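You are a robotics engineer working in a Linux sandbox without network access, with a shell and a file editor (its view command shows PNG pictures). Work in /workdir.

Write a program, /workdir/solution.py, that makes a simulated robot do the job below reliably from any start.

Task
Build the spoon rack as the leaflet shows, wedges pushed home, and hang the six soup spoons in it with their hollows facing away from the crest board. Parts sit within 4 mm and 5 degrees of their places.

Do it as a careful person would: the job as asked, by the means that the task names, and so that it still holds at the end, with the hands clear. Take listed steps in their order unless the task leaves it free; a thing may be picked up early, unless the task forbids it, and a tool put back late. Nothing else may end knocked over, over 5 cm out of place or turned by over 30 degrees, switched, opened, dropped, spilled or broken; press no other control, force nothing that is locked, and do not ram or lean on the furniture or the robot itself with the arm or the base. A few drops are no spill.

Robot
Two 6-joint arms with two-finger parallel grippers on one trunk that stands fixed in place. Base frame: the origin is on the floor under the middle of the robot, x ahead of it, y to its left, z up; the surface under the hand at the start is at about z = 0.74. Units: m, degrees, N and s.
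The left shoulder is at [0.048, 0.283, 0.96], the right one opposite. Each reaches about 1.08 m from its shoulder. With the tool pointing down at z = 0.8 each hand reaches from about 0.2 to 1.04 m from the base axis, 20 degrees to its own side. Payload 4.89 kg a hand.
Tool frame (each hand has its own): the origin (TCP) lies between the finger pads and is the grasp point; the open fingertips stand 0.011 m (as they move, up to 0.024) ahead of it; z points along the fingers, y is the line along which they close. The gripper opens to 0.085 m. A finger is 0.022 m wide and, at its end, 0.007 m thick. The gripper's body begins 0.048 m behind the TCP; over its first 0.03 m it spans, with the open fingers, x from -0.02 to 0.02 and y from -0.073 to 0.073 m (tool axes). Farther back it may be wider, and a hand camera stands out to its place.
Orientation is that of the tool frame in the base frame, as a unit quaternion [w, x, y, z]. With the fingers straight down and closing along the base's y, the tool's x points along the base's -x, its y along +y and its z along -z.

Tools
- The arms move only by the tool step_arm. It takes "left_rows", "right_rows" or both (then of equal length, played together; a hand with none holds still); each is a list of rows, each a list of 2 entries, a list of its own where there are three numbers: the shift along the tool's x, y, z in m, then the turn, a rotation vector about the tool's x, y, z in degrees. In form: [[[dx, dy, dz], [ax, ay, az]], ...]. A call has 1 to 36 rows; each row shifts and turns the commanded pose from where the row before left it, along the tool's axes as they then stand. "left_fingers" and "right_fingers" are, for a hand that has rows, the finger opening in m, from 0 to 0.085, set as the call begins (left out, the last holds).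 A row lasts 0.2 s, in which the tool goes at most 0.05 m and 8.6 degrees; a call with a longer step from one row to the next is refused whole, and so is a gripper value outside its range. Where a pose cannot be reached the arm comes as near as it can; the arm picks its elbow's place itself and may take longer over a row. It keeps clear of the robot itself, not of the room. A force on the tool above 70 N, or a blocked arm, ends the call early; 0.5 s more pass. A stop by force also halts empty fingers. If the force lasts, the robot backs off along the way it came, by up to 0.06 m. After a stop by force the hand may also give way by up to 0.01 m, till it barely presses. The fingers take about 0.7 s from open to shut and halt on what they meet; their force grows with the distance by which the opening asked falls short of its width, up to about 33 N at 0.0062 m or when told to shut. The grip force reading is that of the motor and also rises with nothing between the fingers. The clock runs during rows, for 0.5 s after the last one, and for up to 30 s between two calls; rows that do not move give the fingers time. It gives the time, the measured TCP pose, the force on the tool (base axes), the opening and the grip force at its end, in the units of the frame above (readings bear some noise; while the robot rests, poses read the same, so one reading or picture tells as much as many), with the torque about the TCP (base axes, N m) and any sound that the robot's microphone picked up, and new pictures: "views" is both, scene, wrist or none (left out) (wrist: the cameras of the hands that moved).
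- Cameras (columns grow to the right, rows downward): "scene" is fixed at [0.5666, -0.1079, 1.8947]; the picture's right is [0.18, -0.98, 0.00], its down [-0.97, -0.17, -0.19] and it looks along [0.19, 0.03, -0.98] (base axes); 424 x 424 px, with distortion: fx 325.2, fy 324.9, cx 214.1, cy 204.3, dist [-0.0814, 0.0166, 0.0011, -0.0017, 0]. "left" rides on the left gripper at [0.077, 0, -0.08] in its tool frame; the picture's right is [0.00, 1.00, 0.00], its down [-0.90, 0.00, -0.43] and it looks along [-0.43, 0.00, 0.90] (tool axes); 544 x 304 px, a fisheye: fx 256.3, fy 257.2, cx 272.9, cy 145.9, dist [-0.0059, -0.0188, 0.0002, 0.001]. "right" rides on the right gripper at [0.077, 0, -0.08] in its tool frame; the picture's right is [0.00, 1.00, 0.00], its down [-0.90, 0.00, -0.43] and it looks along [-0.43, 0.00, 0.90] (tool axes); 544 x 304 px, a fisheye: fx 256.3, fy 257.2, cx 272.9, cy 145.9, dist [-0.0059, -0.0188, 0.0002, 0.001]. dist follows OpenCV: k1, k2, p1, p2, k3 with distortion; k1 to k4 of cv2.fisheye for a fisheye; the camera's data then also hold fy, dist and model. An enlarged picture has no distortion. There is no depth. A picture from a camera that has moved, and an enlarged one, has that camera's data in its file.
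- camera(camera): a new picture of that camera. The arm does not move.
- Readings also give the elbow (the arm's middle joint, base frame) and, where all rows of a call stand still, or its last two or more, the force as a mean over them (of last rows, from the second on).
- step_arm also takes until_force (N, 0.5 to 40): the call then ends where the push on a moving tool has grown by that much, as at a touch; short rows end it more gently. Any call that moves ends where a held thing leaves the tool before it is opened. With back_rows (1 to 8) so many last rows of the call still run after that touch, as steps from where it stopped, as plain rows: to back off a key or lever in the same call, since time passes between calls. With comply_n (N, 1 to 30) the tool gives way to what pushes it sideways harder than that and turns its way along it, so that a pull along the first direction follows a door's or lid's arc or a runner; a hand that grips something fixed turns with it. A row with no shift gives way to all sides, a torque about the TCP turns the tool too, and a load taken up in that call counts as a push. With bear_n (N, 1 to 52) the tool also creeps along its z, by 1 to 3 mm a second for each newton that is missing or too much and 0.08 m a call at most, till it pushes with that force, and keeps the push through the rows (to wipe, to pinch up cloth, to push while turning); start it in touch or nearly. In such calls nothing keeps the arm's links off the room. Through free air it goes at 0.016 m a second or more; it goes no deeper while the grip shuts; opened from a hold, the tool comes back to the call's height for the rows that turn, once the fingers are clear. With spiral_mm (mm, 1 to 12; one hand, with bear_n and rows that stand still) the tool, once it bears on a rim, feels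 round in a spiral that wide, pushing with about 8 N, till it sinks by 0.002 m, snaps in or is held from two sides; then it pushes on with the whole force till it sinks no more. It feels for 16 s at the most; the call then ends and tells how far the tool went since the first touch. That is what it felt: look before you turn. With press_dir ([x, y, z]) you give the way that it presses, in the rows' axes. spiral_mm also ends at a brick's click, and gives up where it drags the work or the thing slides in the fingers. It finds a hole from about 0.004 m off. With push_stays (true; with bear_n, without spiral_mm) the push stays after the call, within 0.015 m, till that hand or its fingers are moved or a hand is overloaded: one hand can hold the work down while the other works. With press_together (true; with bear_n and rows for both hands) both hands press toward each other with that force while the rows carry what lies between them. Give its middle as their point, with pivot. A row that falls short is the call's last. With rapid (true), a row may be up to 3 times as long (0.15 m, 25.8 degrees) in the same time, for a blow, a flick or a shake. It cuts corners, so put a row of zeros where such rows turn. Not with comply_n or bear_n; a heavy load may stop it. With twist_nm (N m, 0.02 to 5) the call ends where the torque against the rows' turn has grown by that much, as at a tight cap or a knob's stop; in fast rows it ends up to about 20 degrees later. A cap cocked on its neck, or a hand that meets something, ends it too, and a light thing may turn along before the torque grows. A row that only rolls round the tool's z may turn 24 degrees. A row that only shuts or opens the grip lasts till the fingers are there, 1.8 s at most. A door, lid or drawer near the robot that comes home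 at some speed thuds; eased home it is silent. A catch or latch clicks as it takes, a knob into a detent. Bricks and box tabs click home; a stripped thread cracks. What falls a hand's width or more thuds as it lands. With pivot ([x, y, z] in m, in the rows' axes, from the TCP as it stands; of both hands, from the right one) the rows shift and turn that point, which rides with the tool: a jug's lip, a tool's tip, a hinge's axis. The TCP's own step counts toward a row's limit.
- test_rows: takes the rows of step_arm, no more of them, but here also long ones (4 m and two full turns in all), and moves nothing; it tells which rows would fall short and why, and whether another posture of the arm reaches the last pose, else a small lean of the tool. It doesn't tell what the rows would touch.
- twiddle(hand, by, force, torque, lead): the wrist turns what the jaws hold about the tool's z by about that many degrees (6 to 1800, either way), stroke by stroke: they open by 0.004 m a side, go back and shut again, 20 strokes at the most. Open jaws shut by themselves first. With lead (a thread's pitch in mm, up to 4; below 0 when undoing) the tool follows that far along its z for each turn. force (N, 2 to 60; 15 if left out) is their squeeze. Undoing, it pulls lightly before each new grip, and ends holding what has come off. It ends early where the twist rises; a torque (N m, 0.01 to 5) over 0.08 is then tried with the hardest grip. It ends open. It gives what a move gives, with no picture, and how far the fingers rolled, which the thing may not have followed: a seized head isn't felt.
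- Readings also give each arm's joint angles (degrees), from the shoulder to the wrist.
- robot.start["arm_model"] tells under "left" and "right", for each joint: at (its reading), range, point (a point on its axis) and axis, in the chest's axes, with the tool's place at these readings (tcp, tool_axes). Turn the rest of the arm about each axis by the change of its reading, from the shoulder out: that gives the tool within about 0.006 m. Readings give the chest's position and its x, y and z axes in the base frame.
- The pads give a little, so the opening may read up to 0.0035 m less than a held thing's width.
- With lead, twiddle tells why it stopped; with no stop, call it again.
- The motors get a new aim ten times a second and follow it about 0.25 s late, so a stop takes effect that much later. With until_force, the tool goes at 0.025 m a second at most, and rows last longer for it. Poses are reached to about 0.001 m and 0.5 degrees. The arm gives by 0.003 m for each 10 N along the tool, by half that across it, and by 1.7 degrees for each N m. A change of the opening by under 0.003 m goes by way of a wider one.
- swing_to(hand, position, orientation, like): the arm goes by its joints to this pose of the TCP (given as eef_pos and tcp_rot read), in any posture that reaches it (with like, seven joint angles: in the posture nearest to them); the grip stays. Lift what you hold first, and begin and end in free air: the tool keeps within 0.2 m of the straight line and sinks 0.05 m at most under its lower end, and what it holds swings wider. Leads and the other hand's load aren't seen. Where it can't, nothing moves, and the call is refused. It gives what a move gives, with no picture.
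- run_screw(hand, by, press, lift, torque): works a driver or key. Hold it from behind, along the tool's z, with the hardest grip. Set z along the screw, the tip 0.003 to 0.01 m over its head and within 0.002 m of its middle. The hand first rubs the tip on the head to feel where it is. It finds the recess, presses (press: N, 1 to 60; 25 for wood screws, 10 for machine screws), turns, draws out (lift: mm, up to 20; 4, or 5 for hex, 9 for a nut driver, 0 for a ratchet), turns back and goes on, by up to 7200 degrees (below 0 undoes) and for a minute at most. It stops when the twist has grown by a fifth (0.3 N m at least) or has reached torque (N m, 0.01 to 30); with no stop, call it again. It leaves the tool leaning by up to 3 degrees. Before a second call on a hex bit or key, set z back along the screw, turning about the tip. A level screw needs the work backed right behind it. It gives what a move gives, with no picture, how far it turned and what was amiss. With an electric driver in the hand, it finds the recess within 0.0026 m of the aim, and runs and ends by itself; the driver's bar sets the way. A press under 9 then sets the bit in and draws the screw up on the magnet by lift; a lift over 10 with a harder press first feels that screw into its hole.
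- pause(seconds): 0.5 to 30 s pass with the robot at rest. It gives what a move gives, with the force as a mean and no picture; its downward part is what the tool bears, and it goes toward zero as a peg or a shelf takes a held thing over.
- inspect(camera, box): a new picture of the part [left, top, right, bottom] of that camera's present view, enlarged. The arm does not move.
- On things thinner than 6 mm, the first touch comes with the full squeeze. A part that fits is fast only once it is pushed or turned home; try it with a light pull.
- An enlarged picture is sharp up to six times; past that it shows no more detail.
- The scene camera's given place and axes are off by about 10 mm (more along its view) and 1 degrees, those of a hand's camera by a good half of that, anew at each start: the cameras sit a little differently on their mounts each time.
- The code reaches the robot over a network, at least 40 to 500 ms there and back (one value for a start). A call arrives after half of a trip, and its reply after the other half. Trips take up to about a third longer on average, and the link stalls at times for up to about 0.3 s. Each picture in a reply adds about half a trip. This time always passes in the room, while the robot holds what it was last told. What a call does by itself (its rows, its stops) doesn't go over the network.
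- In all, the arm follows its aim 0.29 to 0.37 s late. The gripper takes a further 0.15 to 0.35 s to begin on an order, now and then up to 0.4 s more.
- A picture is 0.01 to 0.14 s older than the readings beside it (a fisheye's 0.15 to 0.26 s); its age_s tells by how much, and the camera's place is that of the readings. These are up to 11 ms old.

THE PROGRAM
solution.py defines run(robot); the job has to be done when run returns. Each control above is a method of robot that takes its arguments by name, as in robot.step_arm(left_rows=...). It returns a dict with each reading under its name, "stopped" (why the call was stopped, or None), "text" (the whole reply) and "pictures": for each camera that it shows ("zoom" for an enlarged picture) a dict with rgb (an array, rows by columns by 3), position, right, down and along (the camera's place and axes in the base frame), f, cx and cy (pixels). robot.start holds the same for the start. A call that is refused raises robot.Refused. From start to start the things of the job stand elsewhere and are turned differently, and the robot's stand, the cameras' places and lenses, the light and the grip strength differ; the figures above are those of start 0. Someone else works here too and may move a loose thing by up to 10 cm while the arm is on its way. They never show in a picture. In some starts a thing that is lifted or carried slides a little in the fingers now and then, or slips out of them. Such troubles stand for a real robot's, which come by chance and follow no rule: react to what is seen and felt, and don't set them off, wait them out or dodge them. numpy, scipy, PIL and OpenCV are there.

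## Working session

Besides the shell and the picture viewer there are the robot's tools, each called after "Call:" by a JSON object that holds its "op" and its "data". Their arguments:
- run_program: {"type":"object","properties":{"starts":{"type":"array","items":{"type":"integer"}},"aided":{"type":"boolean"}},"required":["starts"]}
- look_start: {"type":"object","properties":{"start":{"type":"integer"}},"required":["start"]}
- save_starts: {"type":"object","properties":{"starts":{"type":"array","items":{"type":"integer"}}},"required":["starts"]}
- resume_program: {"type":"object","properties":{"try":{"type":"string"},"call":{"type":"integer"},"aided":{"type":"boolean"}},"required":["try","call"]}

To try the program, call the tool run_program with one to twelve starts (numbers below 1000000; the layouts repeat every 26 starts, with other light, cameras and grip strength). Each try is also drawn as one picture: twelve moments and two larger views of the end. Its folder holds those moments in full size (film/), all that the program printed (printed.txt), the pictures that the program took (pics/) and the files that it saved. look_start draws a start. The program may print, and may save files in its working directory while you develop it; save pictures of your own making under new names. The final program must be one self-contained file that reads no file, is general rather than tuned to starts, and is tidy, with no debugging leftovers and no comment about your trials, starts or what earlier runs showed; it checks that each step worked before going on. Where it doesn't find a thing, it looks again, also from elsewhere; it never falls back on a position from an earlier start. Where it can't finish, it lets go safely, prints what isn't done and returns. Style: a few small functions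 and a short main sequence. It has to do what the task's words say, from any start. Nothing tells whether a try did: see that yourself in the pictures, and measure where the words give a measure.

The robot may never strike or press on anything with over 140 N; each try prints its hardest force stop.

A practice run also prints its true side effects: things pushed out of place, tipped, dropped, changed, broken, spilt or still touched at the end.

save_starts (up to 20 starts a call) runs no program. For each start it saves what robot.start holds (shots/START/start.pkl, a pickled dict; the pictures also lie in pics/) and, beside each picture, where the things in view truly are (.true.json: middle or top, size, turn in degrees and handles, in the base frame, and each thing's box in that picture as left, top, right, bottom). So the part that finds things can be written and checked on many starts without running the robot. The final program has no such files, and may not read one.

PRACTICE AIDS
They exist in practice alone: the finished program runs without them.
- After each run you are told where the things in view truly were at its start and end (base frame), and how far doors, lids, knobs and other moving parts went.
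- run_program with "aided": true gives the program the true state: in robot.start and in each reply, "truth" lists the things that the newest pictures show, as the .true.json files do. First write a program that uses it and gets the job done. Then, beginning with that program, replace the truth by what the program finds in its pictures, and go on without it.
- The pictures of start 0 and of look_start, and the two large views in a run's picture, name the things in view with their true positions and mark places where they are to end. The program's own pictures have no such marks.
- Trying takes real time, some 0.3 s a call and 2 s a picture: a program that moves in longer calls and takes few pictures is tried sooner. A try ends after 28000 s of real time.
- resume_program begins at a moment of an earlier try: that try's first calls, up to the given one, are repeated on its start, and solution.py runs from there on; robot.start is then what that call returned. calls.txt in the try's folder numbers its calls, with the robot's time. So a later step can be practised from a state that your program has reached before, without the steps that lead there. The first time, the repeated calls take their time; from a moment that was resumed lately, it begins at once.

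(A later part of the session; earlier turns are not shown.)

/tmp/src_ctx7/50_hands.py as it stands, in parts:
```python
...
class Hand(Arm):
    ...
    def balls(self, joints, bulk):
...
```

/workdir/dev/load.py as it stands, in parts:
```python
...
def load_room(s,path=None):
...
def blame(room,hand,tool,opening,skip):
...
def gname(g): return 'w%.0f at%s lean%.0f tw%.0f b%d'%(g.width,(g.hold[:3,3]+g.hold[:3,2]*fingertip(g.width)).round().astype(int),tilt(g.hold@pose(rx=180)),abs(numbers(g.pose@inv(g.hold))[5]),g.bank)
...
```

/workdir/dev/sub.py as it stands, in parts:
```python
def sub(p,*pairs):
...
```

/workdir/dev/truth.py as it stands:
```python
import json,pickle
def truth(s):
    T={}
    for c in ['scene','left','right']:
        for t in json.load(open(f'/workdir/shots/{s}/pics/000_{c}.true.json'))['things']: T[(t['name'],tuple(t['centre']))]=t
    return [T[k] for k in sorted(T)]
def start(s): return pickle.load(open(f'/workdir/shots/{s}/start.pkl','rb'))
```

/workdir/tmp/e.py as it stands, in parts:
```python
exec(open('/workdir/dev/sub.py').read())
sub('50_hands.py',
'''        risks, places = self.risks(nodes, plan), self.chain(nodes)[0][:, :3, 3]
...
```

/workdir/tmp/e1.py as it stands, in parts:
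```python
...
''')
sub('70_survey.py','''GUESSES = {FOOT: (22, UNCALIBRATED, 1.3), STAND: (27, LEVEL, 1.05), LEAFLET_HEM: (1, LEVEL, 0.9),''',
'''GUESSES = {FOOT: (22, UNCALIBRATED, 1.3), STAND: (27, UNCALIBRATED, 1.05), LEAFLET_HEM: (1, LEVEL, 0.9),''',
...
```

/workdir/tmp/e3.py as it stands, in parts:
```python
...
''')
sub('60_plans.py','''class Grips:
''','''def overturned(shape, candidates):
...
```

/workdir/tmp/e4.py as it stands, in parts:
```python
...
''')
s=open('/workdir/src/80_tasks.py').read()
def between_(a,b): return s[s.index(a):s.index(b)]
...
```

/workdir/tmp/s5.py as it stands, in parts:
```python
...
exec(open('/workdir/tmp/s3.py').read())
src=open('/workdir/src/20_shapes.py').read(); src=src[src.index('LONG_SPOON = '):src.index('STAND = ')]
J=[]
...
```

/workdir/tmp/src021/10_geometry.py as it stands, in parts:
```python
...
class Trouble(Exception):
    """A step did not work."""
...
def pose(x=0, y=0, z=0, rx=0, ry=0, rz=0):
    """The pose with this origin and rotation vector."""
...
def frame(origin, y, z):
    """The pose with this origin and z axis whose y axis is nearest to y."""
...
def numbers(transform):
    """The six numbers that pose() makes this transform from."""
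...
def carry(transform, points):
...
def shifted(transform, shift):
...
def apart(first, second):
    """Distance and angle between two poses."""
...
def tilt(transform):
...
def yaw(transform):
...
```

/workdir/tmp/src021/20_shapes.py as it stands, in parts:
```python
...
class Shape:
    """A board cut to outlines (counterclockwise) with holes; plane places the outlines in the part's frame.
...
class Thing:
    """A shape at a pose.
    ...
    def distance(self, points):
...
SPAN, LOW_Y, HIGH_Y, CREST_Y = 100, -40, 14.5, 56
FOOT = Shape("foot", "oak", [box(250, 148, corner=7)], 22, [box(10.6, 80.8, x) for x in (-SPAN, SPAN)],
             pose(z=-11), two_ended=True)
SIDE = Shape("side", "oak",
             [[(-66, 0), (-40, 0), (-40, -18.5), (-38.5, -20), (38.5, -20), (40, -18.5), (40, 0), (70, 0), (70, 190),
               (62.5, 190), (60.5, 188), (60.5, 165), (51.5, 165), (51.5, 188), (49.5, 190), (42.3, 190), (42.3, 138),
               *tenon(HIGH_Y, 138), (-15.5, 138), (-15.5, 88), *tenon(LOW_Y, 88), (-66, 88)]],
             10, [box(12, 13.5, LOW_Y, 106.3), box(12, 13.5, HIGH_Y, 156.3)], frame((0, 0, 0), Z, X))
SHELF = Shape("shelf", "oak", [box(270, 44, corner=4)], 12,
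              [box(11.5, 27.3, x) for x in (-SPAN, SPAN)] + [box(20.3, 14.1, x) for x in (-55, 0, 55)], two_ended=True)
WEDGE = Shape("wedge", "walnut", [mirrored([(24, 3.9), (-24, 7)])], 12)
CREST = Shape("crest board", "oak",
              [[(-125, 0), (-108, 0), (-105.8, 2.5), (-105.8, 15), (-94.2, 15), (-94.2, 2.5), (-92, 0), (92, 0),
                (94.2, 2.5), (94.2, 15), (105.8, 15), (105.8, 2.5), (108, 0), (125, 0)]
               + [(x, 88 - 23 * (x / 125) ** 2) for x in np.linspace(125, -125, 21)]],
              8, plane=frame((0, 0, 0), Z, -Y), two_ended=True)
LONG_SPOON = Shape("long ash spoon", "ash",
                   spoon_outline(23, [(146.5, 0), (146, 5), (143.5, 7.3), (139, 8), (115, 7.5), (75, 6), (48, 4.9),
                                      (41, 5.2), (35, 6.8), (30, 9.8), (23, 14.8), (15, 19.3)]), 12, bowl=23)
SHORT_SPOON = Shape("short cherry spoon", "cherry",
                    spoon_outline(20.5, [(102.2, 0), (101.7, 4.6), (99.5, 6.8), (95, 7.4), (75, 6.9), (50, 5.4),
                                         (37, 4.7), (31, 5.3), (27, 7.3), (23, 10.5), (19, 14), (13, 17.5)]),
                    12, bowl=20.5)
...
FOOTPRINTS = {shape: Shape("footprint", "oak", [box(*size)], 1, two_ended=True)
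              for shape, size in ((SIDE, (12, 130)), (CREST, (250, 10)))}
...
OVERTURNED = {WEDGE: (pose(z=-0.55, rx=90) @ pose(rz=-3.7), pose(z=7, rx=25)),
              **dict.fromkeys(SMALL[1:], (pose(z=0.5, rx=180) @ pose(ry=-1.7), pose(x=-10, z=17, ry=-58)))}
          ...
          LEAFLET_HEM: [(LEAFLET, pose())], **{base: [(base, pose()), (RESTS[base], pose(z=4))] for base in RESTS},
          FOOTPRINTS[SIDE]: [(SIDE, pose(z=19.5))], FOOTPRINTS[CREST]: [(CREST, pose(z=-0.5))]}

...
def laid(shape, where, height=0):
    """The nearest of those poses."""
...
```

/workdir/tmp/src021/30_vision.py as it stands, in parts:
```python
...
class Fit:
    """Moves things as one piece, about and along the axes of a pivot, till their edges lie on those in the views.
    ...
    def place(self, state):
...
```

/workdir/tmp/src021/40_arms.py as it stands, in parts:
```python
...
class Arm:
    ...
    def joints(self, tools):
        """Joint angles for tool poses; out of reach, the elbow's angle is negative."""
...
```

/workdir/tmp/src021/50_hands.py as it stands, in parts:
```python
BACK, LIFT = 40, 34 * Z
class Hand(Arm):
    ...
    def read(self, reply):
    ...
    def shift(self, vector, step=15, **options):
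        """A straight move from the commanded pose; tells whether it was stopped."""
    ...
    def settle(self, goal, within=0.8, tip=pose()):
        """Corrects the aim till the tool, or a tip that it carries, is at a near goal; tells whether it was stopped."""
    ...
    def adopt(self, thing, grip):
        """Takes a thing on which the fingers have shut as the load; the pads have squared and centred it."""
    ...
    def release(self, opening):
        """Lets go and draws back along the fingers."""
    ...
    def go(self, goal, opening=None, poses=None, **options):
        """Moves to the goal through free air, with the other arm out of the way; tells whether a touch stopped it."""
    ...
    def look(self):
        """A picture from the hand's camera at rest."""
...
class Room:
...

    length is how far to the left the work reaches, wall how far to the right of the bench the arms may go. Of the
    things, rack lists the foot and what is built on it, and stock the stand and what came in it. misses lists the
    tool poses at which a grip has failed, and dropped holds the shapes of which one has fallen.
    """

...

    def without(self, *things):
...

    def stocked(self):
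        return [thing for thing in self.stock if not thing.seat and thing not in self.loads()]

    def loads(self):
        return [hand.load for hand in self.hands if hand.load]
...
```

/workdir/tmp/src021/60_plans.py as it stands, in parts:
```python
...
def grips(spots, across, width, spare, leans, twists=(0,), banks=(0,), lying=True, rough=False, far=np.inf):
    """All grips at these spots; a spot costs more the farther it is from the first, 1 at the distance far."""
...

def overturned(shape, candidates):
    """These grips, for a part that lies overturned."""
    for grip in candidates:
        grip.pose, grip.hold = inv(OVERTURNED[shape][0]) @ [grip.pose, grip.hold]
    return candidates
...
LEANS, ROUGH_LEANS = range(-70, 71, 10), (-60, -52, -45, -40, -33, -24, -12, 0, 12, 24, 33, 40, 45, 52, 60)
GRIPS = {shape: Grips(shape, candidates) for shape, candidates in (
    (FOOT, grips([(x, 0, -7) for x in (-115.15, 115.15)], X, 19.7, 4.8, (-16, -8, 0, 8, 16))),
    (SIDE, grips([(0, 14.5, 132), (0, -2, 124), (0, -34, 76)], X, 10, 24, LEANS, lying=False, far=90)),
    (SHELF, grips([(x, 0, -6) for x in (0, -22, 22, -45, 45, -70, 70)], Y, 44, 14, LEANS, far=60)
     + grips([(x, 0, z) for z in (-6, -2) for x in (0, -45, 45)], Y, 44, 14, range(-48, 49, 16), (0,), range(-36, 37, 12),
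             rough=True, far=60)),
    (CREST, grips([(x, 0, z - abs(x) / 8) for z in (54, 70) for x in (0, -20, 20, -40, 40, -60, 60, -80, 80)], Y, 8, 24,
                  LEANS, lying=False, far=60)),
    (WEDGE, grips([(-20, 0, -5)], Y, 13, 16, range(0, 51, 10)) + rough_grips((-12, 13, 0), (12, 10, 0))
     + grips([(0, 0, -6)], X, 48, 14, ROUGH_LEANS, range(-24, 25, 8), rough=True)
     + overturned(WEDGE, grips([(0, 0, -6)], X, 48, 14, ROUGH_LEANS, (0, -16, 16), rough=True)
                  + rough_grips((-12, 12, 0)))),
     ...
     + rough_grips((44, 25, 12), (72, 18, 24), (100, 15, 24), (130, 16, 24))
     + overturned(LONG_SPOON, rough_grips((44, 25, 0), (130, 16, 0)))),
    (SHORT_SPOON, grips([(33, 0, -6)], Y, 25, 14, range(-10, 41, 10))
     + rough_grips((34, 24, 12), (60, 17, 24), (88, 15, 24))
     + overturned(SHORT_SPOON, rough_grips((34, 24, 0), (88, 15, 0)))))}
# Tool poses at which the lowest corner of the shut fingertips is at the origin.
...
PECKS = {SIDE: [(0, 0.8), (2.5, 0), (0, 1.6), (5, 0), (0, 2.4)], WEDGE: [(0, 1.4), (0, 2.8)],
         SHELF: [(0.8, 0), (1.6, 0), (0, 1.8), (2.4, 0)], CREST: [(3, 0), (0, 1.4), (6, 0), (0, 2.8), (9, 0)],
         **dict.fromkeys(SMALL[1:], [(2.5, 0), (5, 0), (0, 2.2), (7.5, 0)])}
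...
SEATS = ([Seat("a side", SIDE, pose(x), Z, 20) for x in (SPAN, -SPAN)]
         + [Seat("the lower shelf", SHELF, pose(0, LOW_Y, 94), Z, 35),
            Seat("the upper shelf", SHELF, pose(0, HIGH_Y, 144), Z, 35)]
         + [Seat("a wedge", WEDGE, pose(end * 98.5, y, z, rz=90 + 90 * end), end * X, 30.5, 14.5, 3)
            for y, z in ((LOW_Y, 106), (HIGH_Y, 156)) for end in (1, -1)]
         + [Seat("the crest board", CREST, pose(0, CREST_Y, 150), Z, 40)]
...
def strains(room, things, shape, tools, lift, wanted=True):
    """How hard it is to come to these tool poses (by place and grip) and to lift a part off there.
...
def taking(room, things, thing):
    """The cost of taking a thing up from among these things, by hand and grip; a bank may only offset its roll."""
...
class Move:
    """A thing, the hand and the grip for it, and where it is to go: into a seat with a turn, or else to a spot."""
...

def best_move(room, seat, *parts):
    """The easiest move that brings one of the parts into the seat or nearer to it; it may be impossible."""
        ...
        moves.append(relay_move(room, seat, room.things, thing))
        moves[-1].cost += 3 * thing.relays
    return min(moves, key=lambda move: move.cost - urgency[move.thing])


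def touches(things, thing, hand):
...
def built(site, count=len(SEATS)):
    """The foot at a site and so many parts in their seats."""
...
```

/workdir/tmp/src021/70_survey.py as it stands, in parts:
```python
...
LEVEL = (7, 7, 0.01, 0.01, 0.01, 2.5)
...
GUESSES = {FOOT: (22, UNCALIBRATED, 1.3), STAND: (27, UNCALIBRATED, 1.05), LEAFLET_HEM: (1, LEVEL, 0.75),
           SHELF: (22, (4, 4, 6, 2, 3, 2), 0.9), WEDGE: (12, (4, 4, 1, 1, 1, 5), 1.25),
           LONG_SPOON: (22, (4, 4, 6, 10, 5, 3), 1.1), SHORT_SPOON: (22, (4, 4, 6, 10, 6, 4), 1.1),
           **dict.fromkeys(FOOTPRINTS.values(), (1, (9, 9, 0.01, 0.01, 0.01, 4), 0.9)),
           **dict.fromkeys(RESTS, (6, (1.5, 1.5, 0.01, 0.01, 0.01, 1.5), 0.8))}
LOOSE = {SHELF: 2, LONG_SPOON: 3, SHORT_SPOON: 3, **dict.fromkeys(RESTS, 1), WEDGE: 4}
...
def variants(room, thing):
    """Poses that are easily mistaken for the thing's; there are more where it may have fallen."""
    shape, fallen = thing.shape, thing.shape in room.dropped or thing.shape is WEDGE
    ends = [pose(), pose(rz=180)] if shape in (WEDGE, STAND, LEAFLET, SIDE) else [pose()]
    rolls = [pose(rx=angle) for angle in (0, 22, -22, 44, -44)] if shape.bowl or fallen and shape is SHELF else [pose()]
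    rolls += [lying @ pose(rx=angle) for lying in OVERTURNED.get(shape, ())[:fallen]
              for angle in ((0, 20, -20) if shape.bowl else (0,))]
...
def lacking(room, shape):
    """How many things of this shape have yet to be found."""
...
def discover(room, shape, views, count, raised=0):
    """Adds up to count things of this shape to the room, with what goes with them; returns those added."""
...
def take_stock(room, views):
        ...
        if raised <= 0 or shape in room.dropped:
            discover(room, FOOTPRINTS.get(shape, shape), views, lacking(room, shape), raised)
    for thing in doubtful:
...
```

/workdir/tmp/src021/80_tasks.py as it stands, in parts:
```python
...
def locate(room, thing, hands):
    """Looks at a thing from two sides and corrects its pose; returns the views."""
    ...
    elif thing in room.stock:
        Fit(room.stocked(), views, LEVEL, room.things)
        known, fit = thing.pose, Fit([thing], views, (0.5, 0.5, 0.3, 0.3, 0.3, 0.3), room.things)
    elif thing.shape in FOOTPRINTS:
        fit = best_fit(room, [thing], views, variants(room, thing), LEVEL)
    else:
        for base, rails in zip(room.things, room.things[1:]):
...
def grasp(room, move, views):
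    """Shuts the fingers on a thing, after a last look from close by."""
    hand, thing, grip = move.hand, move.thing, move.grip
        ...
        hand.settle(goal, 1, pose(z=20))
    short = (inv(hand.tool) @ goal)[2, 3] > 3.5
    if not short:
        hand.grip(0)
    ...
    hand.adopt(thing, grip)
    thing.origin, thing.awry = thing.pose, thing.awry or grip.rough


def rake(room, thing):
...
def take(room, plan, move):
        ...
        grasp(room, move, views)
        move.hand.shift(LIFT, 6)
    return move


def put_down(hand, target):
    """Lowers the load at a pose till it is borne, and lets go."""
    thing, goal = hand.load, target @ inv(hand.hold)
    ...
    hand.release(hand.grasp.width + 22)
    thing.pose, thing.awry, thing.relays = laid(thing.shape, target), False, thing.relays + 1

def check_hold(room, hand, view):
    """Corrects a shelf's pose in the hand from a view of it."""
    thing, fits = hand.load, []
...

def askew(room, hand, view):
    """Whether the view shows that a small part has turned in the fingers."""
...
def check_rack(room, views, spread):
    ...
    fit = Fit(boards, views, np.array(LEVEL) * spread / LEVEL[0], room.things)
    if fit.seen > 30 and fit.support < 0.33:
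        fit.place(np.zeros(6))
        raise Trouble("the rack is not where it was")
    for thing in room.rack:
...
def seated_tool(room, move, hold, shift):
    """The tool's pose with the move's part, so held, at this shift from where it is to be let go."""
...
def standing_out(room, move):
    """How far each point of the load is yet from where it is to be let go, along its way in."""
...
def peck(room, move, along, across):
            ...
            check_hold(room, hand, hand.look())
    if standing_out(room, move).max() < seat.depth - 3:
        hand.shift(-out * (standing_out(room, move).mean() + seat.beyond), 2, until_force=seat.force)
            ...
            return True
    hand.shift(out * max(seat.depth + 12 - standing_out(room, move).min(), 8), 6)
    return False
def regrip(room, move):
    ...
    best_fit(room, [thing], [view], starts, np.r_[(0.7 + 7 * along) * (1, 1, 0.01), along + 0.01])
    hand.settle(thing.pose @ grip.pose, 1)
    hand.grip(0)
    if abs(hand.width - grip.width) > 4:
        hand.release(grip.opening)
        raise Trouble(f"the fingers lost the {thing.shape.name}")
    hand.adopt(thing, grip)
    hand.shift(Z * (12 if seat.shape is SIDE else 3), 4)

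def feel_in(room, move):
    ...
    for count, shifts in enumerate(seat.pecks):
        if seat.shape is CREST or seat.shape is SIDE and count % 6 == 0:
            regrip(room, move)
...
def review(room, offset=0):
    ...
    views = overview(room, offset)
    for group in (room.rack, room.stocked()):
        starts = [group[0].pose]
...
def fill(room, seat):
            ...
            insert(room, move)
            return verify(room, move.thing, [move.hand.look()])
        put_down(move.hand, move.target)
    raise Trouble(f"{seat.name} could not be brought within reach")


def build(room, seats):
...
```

```bash
cd /workdir && export OMP_NUM_THREADS=1 OPENBLAS_NUM_THREADS=1 && cat > tmp/ed5.py <<'E'
exec(open('/workdir/dev/sub.py').read())
sub('20_shapes.py',
'''CREST = Shape("crest board", "oak",
              [[(-125, 0), (-108, 0), (-105.8, 2.5), (-105.8, 15), (-94.2, 15), (-94.2, 2.5), (-92, 0), (92, 0),
                (94.2, 2.5), (94.2, 15), (105.8, 15), (105.8, 2.5), (108, 0), (125, 0)]
               + [(x, 88 - 23 * (x / 125) ** 2) for x in np.linspace(125, -125, 21)]],
              8, plane=frame((0, 0, 0), Z, -Y), two_ended=True)
''','''CREST_OUTLINE = ([(-125, 0), (-108, 0), (-105.8, 2.5), (-105.8, 15), (-94.2, 15), (-94.2, 2.5), (-92, 0), (92, 0),
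                  (94.2, 2.5), (94.2, 15), (105.8, 15), (105.8, 2.5), (108, 0), (125, 0)]
                 + [(x, 88 - 23 * (x / 125) ** 2) for x in np.linspace(125, -125, 21)])
CREST = Shape("crest board", "oak", [CREST_OUTLINE], 8, plane=pose(rx=90), two_ended=True)
LYING_CREST = Shape("lying crest board", "oak", [CREST_OUTLINE], 8)
''',
'''FOOTPRINTS[CREST]: [(CREST, pose(z=-0.5))]}''','''FOOTPRINTS[CREST]: [(CREST, pose(z=-0.5))],
          LYING_CREST: [(CREST, pose(rx=-90))]}''')
sub('50_hands.py','''    def stocked(self):
        return [thing for thing in self.stock if not thing.seat and thing not in self.loads()]

''','','the stand and what came in it','the stand and what is in it')
sub('60_plans.py',
'''def overturned(shape, candidates):
    """These grips, for a part that lies overturned."""
    for grip in candidates:
        grip.pose, grip.hold = inv(OVERTURNED[shape][0]) @ [grip.pose, grip.hold]''',
'''def overturned(lying, candidates):
    """These grips, for a part that lies overturned in this pose."""
    for grip in candidates:
        grip.pose, grip.hold = inv(lying) @ [grip.pose, grip.hold]''',
'overturned(WEDGE, ','overturned(OVERTURNED[WEDGE][0], ','overturned(LONG_SPOON, ','overturned(OVERTURNED[LONG_SPOON][0], ',
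'overturned(SHORT_SPOON, ','overturned(OVERTURNED[SHORT_SPOON][0], ',
'''                  LEANS, lying=False, far=60)),''','''                  LEANS, lying=False, far=60)
     + overturned(inv(CREST.plane), grips([(x, 36.4, -4) for x in (-112, 112)], Y, 72, 13, LEANS, rough=True))),''',
'''def best_move(''','''def perch_move(room, thing):
    """A move that stands a fallen crest board in the forks, shifted along so that there is room for a grip on its end."""
    places = room.rack[0].pose @ [pose(x, CREST_Y, 165) @ turn for x in (-14, 14) for turn in CREST.turns]
    take = taking(room, room.things, thing) + np.where(GRIPS[CREST].rough, 0, np.inf)
    put = strains(room, room.without(thing), CREST, places[:, None] @ GRIPS[CREST].holds, LIFT, np.isfinite(take))
    return Move(room, thing, take + put, places)


def best_move(''',
'''        moves[-1].cost += 3 * thing.relays
''','''        moves[-1].cost += 3 * thing.relays
    if np.isinf(moves[0].cost) and seat.shape is CREST:
        moves.append(perch_move(room, *parts))
''',
'CREST: [(3, 0), (0, 1.4), (6, 0), (0, 2.8), (9, 0)]','CREST: [(1.8, 0), (0, 1.4), (3.6, 0), (0, 2.8), (5.4, 0)]')
sub('70_survey.py',
'''WEDGE: (12, (4, 4, 1, 1, 1, 5), 1.25),
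''','''WEDGE: (12, (4, 4, 1, 1, 1, 5), 1.25),
           LYING_CREST: (8, (4, 5, 4, 5, 2, 3), 1.1),
''',
'''    shape, fallen = thing.shape, thing.shape in room.dropped or thing.shape is WEDGE
''','''    shape, fallen = thing.shape, thing.shape in room.dropped or thing.shape is WEDGE
    if shape is CREST:
        return [thing.pose]
''',
'''            discover(room, FOOTPRINTS.get(shape, shape), views, lacking(room, shape), raised)''',
'''            for outline in [LYING_CREST] * (shape is CREST) + [FOOTPRINTS.get(shape, shape)]:
                discover(room, outline, views, lacking(room, shape), raised)''')
sub('80_tasks.py',
'Fit(room.stocked(), views','Fit(room.stock, views','(room.rack, room.stocked())','(room.rack, room.stock)',
'''variants(room, thing), LEVEL)
''','''variants(room, thing), LEVEL if tilt(thing.pose) < 8 else [3] * 6)
''',
'''    thing.origin, thing.awry = thing.pose, thing.awry or grip.rough
''','''    thing.origin, thing.awry = thing.pose, thing.awry or grip.rough
    room.stock = [other for other in room.stock if other is not thing]
''',
'''    """Corrects a shelf's pose in the hand from a view of it."""''','''    """Corrects the pose in the hand of a board that is held by its edges, from a view of it."""''',
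'''    if fit.seen > 30 and fit.support < 0.33:
        fit.place(np.zeros(6))
''','''    if fit.seen * fit.support < 110 or fit.support < 0.33:
        fit.place(np.zeros(6))
    if fit.seen > 30 and fit.support < 0.33:
''',
'''    if standing_out(room, move).max() < seat.depth - 3:''','''    if standing_out(room, move).max() < seat.depth - (1 if seat.shape is SIDE else 3):''',
'''    hand.shift(out * max(seat.depth + 12 - standing_out(room, move).min(), 8), 6)''',
'''    hand.shift(out * max(seat.depth + 12 - standing_out(room, move).min() if seat.shape is not CREST else 0, 8), 6)''',
'''    hand.shift(LIFT, 6)
    hand.hold = inv(grip.hold) @ pose(z=-45)
    above = seated_tool(room, move, hand.hold, aside + (seat.depth + 10) * Z)
    hand.go(above)
    hand.settle(above, 1)
''','''    if seat.shape is SIDE or apart(hand.tool, seated_tool(room, move, hand.hold, 0 * Z))[0] > seat.depth + 12:
        hand.shift(LIFT, 6)
        hand.hold = inv(grip.hold) @ pose(z=-45)
        above = seated_tool(room, move, hand.hold, aside + (seat.depth + 10) * Z)
        hand.go(above)
        hand.settle(above, 1)
''',
'''    hand.settle(thing.pose @ grip.pose, 1)
    hand.grip(0)
    if abs(hand.width - grip.width) > 4:
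        hand.release(grip.opening)
        raise Trouble(f"the fingers lost the {thing.shape.name}")
    hand.adopt(thing, grip)
    hand.shift(''','''    if seat.shape is CREST and standing_out(room, move).max() < 25:
        hand.release(grip.opening)
        grasp(room, move, locate(room, thing, [hand]))
    else:
        hand.settle(thing.pose @ grip.pose, 1)
        shut(room, move)
    hand.shift(''',
'''    short = (inv(hand.tool) @ goal)[2, 3] > 3.5
''','''    shut(room, move)


def shut(room, move):
    """Shuts the fingers on the thing that lies between them, and checks that they hold it."""
    hand, thing, grip, goal = move.hand, move.thing, move.grip, move.thing.pose @ move.grip.pose
    short = (inv(hand.tool) @ goal)[2, 3] > 3.5
''',
'''    """Shuts the fingers on a thing, after a last look from close by."""''','''    """Grips a thing, after a last look from close by."""''',
'''if seat.shape is CREST or seat.shape is SIDE and count % 6 == 0:''','''if seat.shape in FOOTPRINTS and count % 3 == 0:''',
'''def askew(''','''def perch(room, move):
    """Stands the crest board, held by one end, in the forks, and lets go."""
    hand, thing = move.hand, move.thing
    hand.go(shifted(move.target @ inv(hand.hold), 50 * Z))
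    for turn in (0, 0.7, -0.7, 1.4, -1.4, 2.1, -2.1):
        check_hold(room, hand, hand.look())
        hand.settle(shifted(move.target @ inv(hand.hold), LIFT) @ pose(ry=turn), tip=hand.hold)
        hand.shift(-LIFT - 2 * Z, 1.5, until_force=3)
        if thing.pose[2, 3] < move.target[2, 3] + 9:
            hand.release(85)
            thing.pose, thing.awry = move.target, False
            return
        hand.shift(20 * Z, 6)
    put_down(hand, thing.origin)
    raise Trouble("the crest board did not go into the forks")


def askew(''',
'''    thing.pose, thing.awry, thing.relays = laid(thing.shape, target), False, thing.relays + 1''',
'''    thing.pose = laid(thing.shape, target) if thing.shape in LOOSE else target
    thing.awry, thing.relays = False, thing.relays + 1''',
'''            return verify(room, move.thing, [move.hand.look()])
        put_down(move.hand, move.target)''','''            return verify(room, move.thing, [move.hand.look()])
        if seat.shape is CREST:
            perch(room, move)
        else:
            put_down(move.hand, move.target)''')
E
python3 tmp/ed5.py && cat > tmp/q1.py <<'E'
exec(open('/workdir/dev/load.py').read())
print([gname(g) for g in GRIPS[CREST].each if g.rough][:30:3], GRIPS[CREST].rough.sum())
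rng=np.random.default_rng(0)
for s in map(int,sys.argv[1:]):
    f=sorted(glob.glob(f'/workdir/runs/021_start{s}/room_review*'),key=lambda f:int(f.split('review')[1][:-4]))[-1]
    room=load_room(s%26,f); site=room.rack[0].pose
    B=built(site,8)
    for t,seat in zip(B[1:],SEATS): t.seat=seat
    crest=Thing(CREST,pose())
    room.things=B+[t for t in room.things if t.shape not in (FOOT,SIDE,SHELF,WEDGE,CREST) and not t.seat]+[crest]; room.rack=B
    if s==81:
        for a in (0,180):
            crest.pose=pose(962,32,744,rz=-90+a)@pose(rx=-90)@pose(*-CREST.centre); m=best_move(room,SEATS[8],crest)
            print('real',a,taking(room,room.things,crest).min(1),m.cost,m.hand.name,gname(m.grip),numbers(inv(site)@m.target))
        places = site @ [pose(x, CREST_Y, 165) @ turn for x in (-14, 14) for turn in CREST.turns]
        put=strains(room, room.without(crest), CREST, places[:, None] @ GRIPS[CREST].holds, LIFT, GRIPS[CREST].rough).min(0)
        for k,g in enumerate(GRIPS[CREST].each):
            if g.rough and np.isfinite(put[:,k]).any(): print('   x%.0f dir%.2f cam%.1f'%(g.hold[0,3],g.hold[0,2],g.hold[0,0]),put[:,k])
    res=[]
    while len(res)<60:
        c=carry(site,(rng.uniform(-380,60),rng.uniform(-150,220),-18)); a=rng.uniform(0,360)
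        crest.pose=pose(*c,rz=yaw(site)+a)@pose(rx=-90)@pose(*-CREST.centre)
        pts=carry(crest.pose,np.r_[CREST.balls[:,:3],(CREST.balls[:,:3]+CREST.centre)/2])
        if min(t.distance(pts).min() for t in room.without(crest))<1: continue
        m=perch_move(room,crest); res.append((np.isfinite(taking(room,room.things,crest)).any(),np.isfinite(m.cost),*carry(inv(site),c)[:2],a))
    res=np.array(res); print(s,'take',res[:,0].mean(),'perch',res[:,1].mean()); print(res[res[:,1]==0][:8].round())
E
python3 tmp/q1.py 81 61 68 65
```

```text
['w72 at[-120   -5   36] lean90 tw0 b0', 'w72 at[-115   -2   36] lean90 tw0 b0', 'w72 at[-114   -1   36] lean90 tw0 b0', 'w72 at[-112    3   36] lean90 tw0 b0', 'w72 at[-112    1   36] lean90 tw0 b0', 'w72 at[-109   -2   36] lean90 tw0 b0', 'w72 at[-107   -4   36] lean90 tw0 b0', 'w72 at[-102   -7   36] lean90 tw0 b0', 'w72 at[-101   -7   36] lean90 tw0 b0', 'w72 at[102  -7  36] lean90 tw0 b0'] 50
real 0 [1.39  inf] inf left w8 at[-8  0 44] lean40 tw0 b0 [ -22.97 -828.86 -761.9    -0.01    0.     93.12]
real 180 [2.46  inf] inf left w8 at[-8  0 44] lean40 tw0 b0 [ -22.97 -828.86 -761.9    -0.01    0.     93.12]
81 take 0.5166666666666667 perch 0.0
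[[   0.    0. -373.  151.  329.]
 [   1.    0. -303.  169.  195.]
 [   0.    0. -166.  179.  336.]
 [   1.    0. -275.  174.   21.]
 [   1.    0. -292.  199.  131.]
 [   0.    0. -186.  203.  180.]
 [   1.    0. -315.  210.  320.]
 [   1.    0. -351.  161.   24.]]
61 take 0.5666666666666667 perch 0.0
[[   1.    0. -225. -135.  354.]
 [   1.    0. -230. -145.  335.]
 [   0.    0. -239.  162.  346.]
 [   1.    0. -275. -148.   12.]
 [   0.    0.  -57.  197.  143.]
 [   0.    0. -269.  218.   14.]
 [   1.    0.  -76.  184.  213.]
 [   0.    0. -158.  204.  320.]]
68 take 0.95 perch 0.48333333333333334
[[   0.    0. -195.  -90.  326.]
 [   1.    0. -308. -120.   12.]
 [   1.    0. -119.  210.  299.]
 [   1.    0. -251. -115.  132.]
 [   1.    0. -374.  -99.  294.]
 [   1.    0. -243. -136.   54.]
 [   1.    0. -145.  162.  172.]
 [   1.    0. -350. -125.   92.]]
65 take 0.8333333333333334 perch 0.0
[[   0.    0. -356.  146.  214.]
 [   1.    0. -176.  199.  330.]
 [   1.    0.  -28. -129.  355.]
 [   1.    0. -149.  214.  323.]
 [   1.    0.  -76. -138.  340.]
 [   1.    0. -148.  186.   33.]
 [   1.    0. -181.  206.   88.]
 [   1.    0. -247.  152.  237.]]
```

```bash
cd /workdir && export OMP_NUM_THREADS=1 OPENBLAS_NUM_THREADS=1 && cat > tmp/q0.py <<'E'
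exec(open('/workdir/dev/load.py').read())
def crest_room(s,run='021'):
    f=sorted(glob.glob(f'/workdir/runs/{run}_start{s}/room_review*'),key=lambda f:int(f.split('review')[1][:-4]))[-1]
    room=load_room(s%26,f); site=room.rack[0].pose
    B=built(site,8)
    for t,seat in zip(B[1:],SEATS): t.seat=seat
    crest=Thing(CREST,pose())
    room.things=B+[t for t in room.things if t.shape not in (FOOT,SIDE,SHELF,WEDGE,CREST) and not t.seat]+[crest]; room.rack=B
    return room,site,crest
E
cat > tmp/q2.py <<'E'
exec(open('/workdir/tmp/q0.py').read())
for s in (81,65):
  room,site,crest=crest_room(s)
  for g in GRIPS[CREST].each:
    if g.rough and g.hold[0,2]*np.sign(g.hold[0,3])<0.2:
        t=site@pose(14*np.sign(g.hold[0,3]),CREST_Y,165)@g.hold
        if g.hold[0,0]*g.hold[0,3]<0: print('x%.0f dir%.2f cam%.1f'%(g.hold[0,3],g.hold[0,2],g.hold[0,0]),*['%s %.0f %s |'%(h.joints(t).round(),*blame(room,h,t,85,[crest])) for h in room.hands])
E
python3 tmp/q2.py
```

```text
x-110 dir-0.17 cam1.0 [ 23.  67.  64. 222. 120.  90.] -9 shelf4 ball35(r9) sl40 | [ 27.  71.  56. 217. 110. -90.] -9 shelf4 ball35(r9) sl36 |
x-112 dir0.00 cam1.0 [ 20.  65.  70. 225. 107.  90.] -9 shelf4 ball35(r9) sl42 | [ 30.  75.  47. 212. 123. -90.] -9 shelf4 ball35(r9) sl32 |
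x-114 dir0.17 cam1.0 [ 16.  63.  75. 228.  93.  90.] -9 shelf4 ball35(r9) sl40 | [ 33.  81.  34. 205. 136. -90.] -9 shelf4 ball35(r9) sl26 |
x-116 dir0.34 cam0.9 [ 12.  62.  76. 229.  79.  90.] -9 shelf4 ball36(r9) sl39 | [ 35.  97.  -1. 186. 148. -90.] -109 reach j2=-1 |
x-116 dir0.50 cam0.9 [  9.  63.  76. 228.  65.  90.] -6 shelf4 ball36(r9) sl40 | [ 36. 102. -12. 180. 159. -90.] -120 reach j2=-12 |
x-116 dir0.64 cam0.8 [  5.  64.  72. 226.  52.  90.] -5 shelf4 ball31(r7) sl34 | [ 37. 108. -25. 173. 170. -90.] -133 reach j2=-25 |
x-116 dir0.77 cam0.6 [  3.  66.  67. 223.  40.  90.] -5 shelf4 ball31(r7) sl22 | [ 37. 102. -39. -26. 180.  90.] -147 reach j2=-39 |
x-115 dir0.87 cam0.5 [  1.  70.  58. 218.  28.  90.] -5 shelf4 ball31(r7) sl10 | [ 37. 109. -53. -33. 170.  90.] -161 reach j2=-53 |
x-114 dir0.94 cam0.3 [ -0.  75.  46. 211.  17.  90.] -101 reach j4=17 | [ 36. 116. -66. -40. 161.  90.] -174 reach j2=-66 |
x114 dir-0.94 cam-0.3 [ 43. 128. -92. -54. 160.  90.] -200 reach j2=-92 | [-11.  68.  62. 220.  12.  90.] -106 reach j4=12 |
x115 dir-0.87 cam-0.5 [ 44. 121. -77. -46. 170.  90.] -185 reach j2=-77 | [-10.  64.  72. 226.  23.  90.] -5 shelf4 ball52(r7) sl5 |
x116 dir-0.77 cam-0.6 [ 44. 114. -63. -39. 179.  91.] -171 reach j2=-63 | [ -8.  61.  79. 230.  35.  90.] -5 shelf4 ball52(r7) sl17 |
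x116 dir-0.64 cam-0.8 [ 44. 119. -48. 161. 171. -90.] -156 reach j2=-48 | [ -6.  59.  85. 234.  47.  90.] -5 shelf4 ball52(r7) sl29 |
x116 dir-0.50 cam-0.9 [ 43. 112. -34. 168. 160. -90.] -142 reach j2=-34 | [ -2.  58.  88. 236.  61.  90.] -6 shelf4 ball57(r9) sl32 |
x116 dir-0.34 cam-0.9 [ 42. 106. -21. 175. 149. -90.] -129 reach j2=-21 | [  2.  57.  89. 237.  75.  90.] -9 shelf4 ball57(r9) sl31 |
x114 dir-0.17 cam-1.0 [ 40. 101. -10. 181. 137. -90.] -118 reach j2=-10 | [  6.  58.  88. 236.  89.  90.] -9 shelf4 ball56(r9) sl32 |
x112 dir0.00 cam-1.0 [ 38.  97.  -1. 186. 125. -90.] -109 reach j2=-1 | [ 10.  59.  85. 234. 103.  90.] -9 shelf4 ball56(r9) sl34 |
x110 dir0.17 cam-1.0 [ 35.  83.  29. 202. 112. -90.] -9 shelf4 ball55(r9) sl21 | [ 14.  61.  80. 231. 117.  90.] -9 shelf4 ball55(r9) sl37 |
x-110 dir-0.17 cam1.0 [ 48. 114. -37. 166. 104.  90.] -145 reach j2=-37 | [ -9.  53. 102. 245. 115. -90.] -9 shelf4 ball34(r9) sl23 |
x-112 dir0.00 cam1.0 [ 46. 112. -34. 168.  92.  90.] -142 reach j2=-34 | [ -5.  55.  96. 241. 129. -90.] -9 shelf4 ball35(r9) sl27 |
x-114 dir0.17 cam1.0 [ 43. 112. -32. 169.  79.  90.] -140 reach j2=-32 | [ -2.  57.  89. 236. 142. -90.] -12 shelf3 ball11(r46) sl20 |
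x-116 dir0.34 cam0.9 [ 40. 112. -34. 168.  66.  90.] -142 reach j2=-34 | [  0.  61.  80. 231. 154. -90.] -26 shelf3 ball11(r46) sl8 |
x-116 dir0.50 cam0.9 [ 38. 115. -39. 166.  54.  90.] -147 reach j2=-39 | [  2.  65.  70. 225. 166. -90.] -104 reach j4=166 |
x-116 dir0.64 cam0.8 [ 36. 118. -47. 161.  42.  90.] -155 reach j2=-47 | [  2.  70.  59. 219. 176. -90.] -114 reach j4=176 |
x-116 dir0.77 cam0.6 [ 35. 123. -57. 156.  31.  90.] -165 reach j2=-57 | [  2.  60.  46.  16. 174.  90.] -112 reach j4=174 |
x-115 dir0.87 cam0.5 [ 34. 129. -70. 149.  20.  90.] -178 reach j2=-70 | [  1.  69.  28.   7. 164.  90.] -102 reach j4=164 |
x-114 dir0.94 cam0.3 [ 33. 135. -85. 141.   9.  90.] -193 reach j2=-85 | [  0.  85.  -4.  -9. 156.  90.] -112 reach j2=-4 |
x114 dir-0.94 cam-0.3 [  69.  152. -155.  -93.  175.   90.] -263 reach j2=-155 | [-64.  28. 107.  44.   0. -90.] -118 reach j4=0 |
x115 dir-0.87 cam-0.5 [  69.  157. -137.  110.  175.  -90.] -245 reach j2=-137 | [-64.  49. 114. 253.  10.  90.] -108 reach j4=10 |
x116 dir-0.77 cam-0.6 [  68.  150. -119.  121.  164.  -90.] -227 reach j2=-119 | [-63.  48. 120. 258.  22.  90.] -5 shelf4 ball52(r7) sl4 |
x116 dir-0.64 cam-0.8 [  68.  144. -103.  130.  154.  -90.] -211 reach j2=-103 | [-60.  47. 125. 262.  34.  90.] -5 shelf4 ball52(r7) sl6 |
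x116 dir-0.50 cam-0.9 [ 67. 137. -89. 139. 142. -90.] -197 reach j2=-89 | [-55.  46. 128. 264.  49.  90.] -6 shelf4 ball57(r9) sl4 |
x116 dir-0.34 cam-0.9 [ 65. 131. -76. 145. 131. -90.] -184 reach j2=-76 | [-49.  46. 129. 266.  65.  90.] -9 shelf4 ball57(r9) sl2 |
x114 dir-0.17 cam-1.0 [ 63. 127. -66. 151. 119. -90.] -174 reach j2=-66 | [-42.  46. 128. 265.  82.  90.] -9 shelf4 ball56(r9) sl3 |
x112 dir0.00 cam-1.0 [ 61. 124. -59. 155. 107. -90.] -167 reach j2=-59 | [-35.  47. 126. 262.  99.  90.] -9 shelf4 ball57(r9) sl6 |
x110 dir0.17 cam-1.0 [ 58. 121. -53. 158.  94. -90.] -161 reach j2=-53 | [-28.  47. 121. 259. 116.  90.] -9 shelf4 ball55(r9) sl9 |
```

```bash
cd /workdir; ls; ls src dev tmp | head -150; wc src/*.py
```

```text
dev
pics
runs
shots
solution.py
src
start0
tmp
dev:
base0.py
build.sh
debug.py
e1.py
e2.py
e3.py
e4.py
ex.py
exp.py
fake.py
load.py
s1.py
sub.py
sum.py
truth.py
vis0.py

src:
10_geometry.py
20_shapes.py
30_vision.py
40_arms.py
50_hands.py
55_views.py
60_plans.py
70_survey.py
80_tasks.py
90_main.py

tmp:
a.png
a1.png
a16.png
a5.png
b.png
b1.py
b2.py
b3.py
b4.py
b5.py
c.png
c1.py
c10.py
c11.py
c2.py
c3.py
c4.py
c5.py
c6.py
c7.py
c8.py
c9.py
cal.py
cal_cam.npy
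cal_mix.npy
cal_tool.npy
col.py
d1.py
d2.py
d3.py
d4.py
e.py
e1.py
e2.py
e3.py
e4.py
e5.py
e6.py
e7.py
ed1.py
ed2.py
ed3.py
ed4.py
ed5.py
f1.py
f3.png
f7.png
fail0.pkl
fail1.pkl
fail2.pkl
g1.py
g2.py
g3.py
g4.py
h1.py
h2.py
h3.py
h4.py
h5.pkl
h5.py
h6.py
j5.py
k1.py
k10.py
k11.py
k2.py
k3.py
k4.py
k5.py
k6.py
k7.py
k8.py
k9.py
lg.py
log.pkl
log.txt
m0.png
m1.png
m1.py
m2.png
m2.py
mo.py
mont.py
o1
o1.txt
o2.txt
o3.txt
o7.txt
p1.py
p2.py
p3.py
p4.py
p5.py
p6.py
q0.py
q1.py
q2.py
r1.py
r2.py
r3.py
r4.py
room0.pkl
room1.pkl
room10.pkl
room11.pkl
room12.pkl
room13.pkl
room14.pkl
room15.pkl
room16.pkl
room17.pkl
room18.pkl
room19.pkl
room2.pkl
room20.pkl
room21.pkl
room22.pkl
room23.pkl
room24.pkl
   116    475   3598 src/10_geometry.py
   175   1406  10438 src/20_shapes.py
   253   1752  14419 src/30_vision.py
    86    851   5215 src/40_arms.py
   259   1720  14370 src/50_hands.py
    31    255   1988 src/55_views.py
   371   2978  21854 src/60_plans.py
   224   1539  11895 src/70_survey.py
   443   2569  20726 src/80_tasks.py
    13     32    406 src/90_main.py
  1971  13577 104909 total
```

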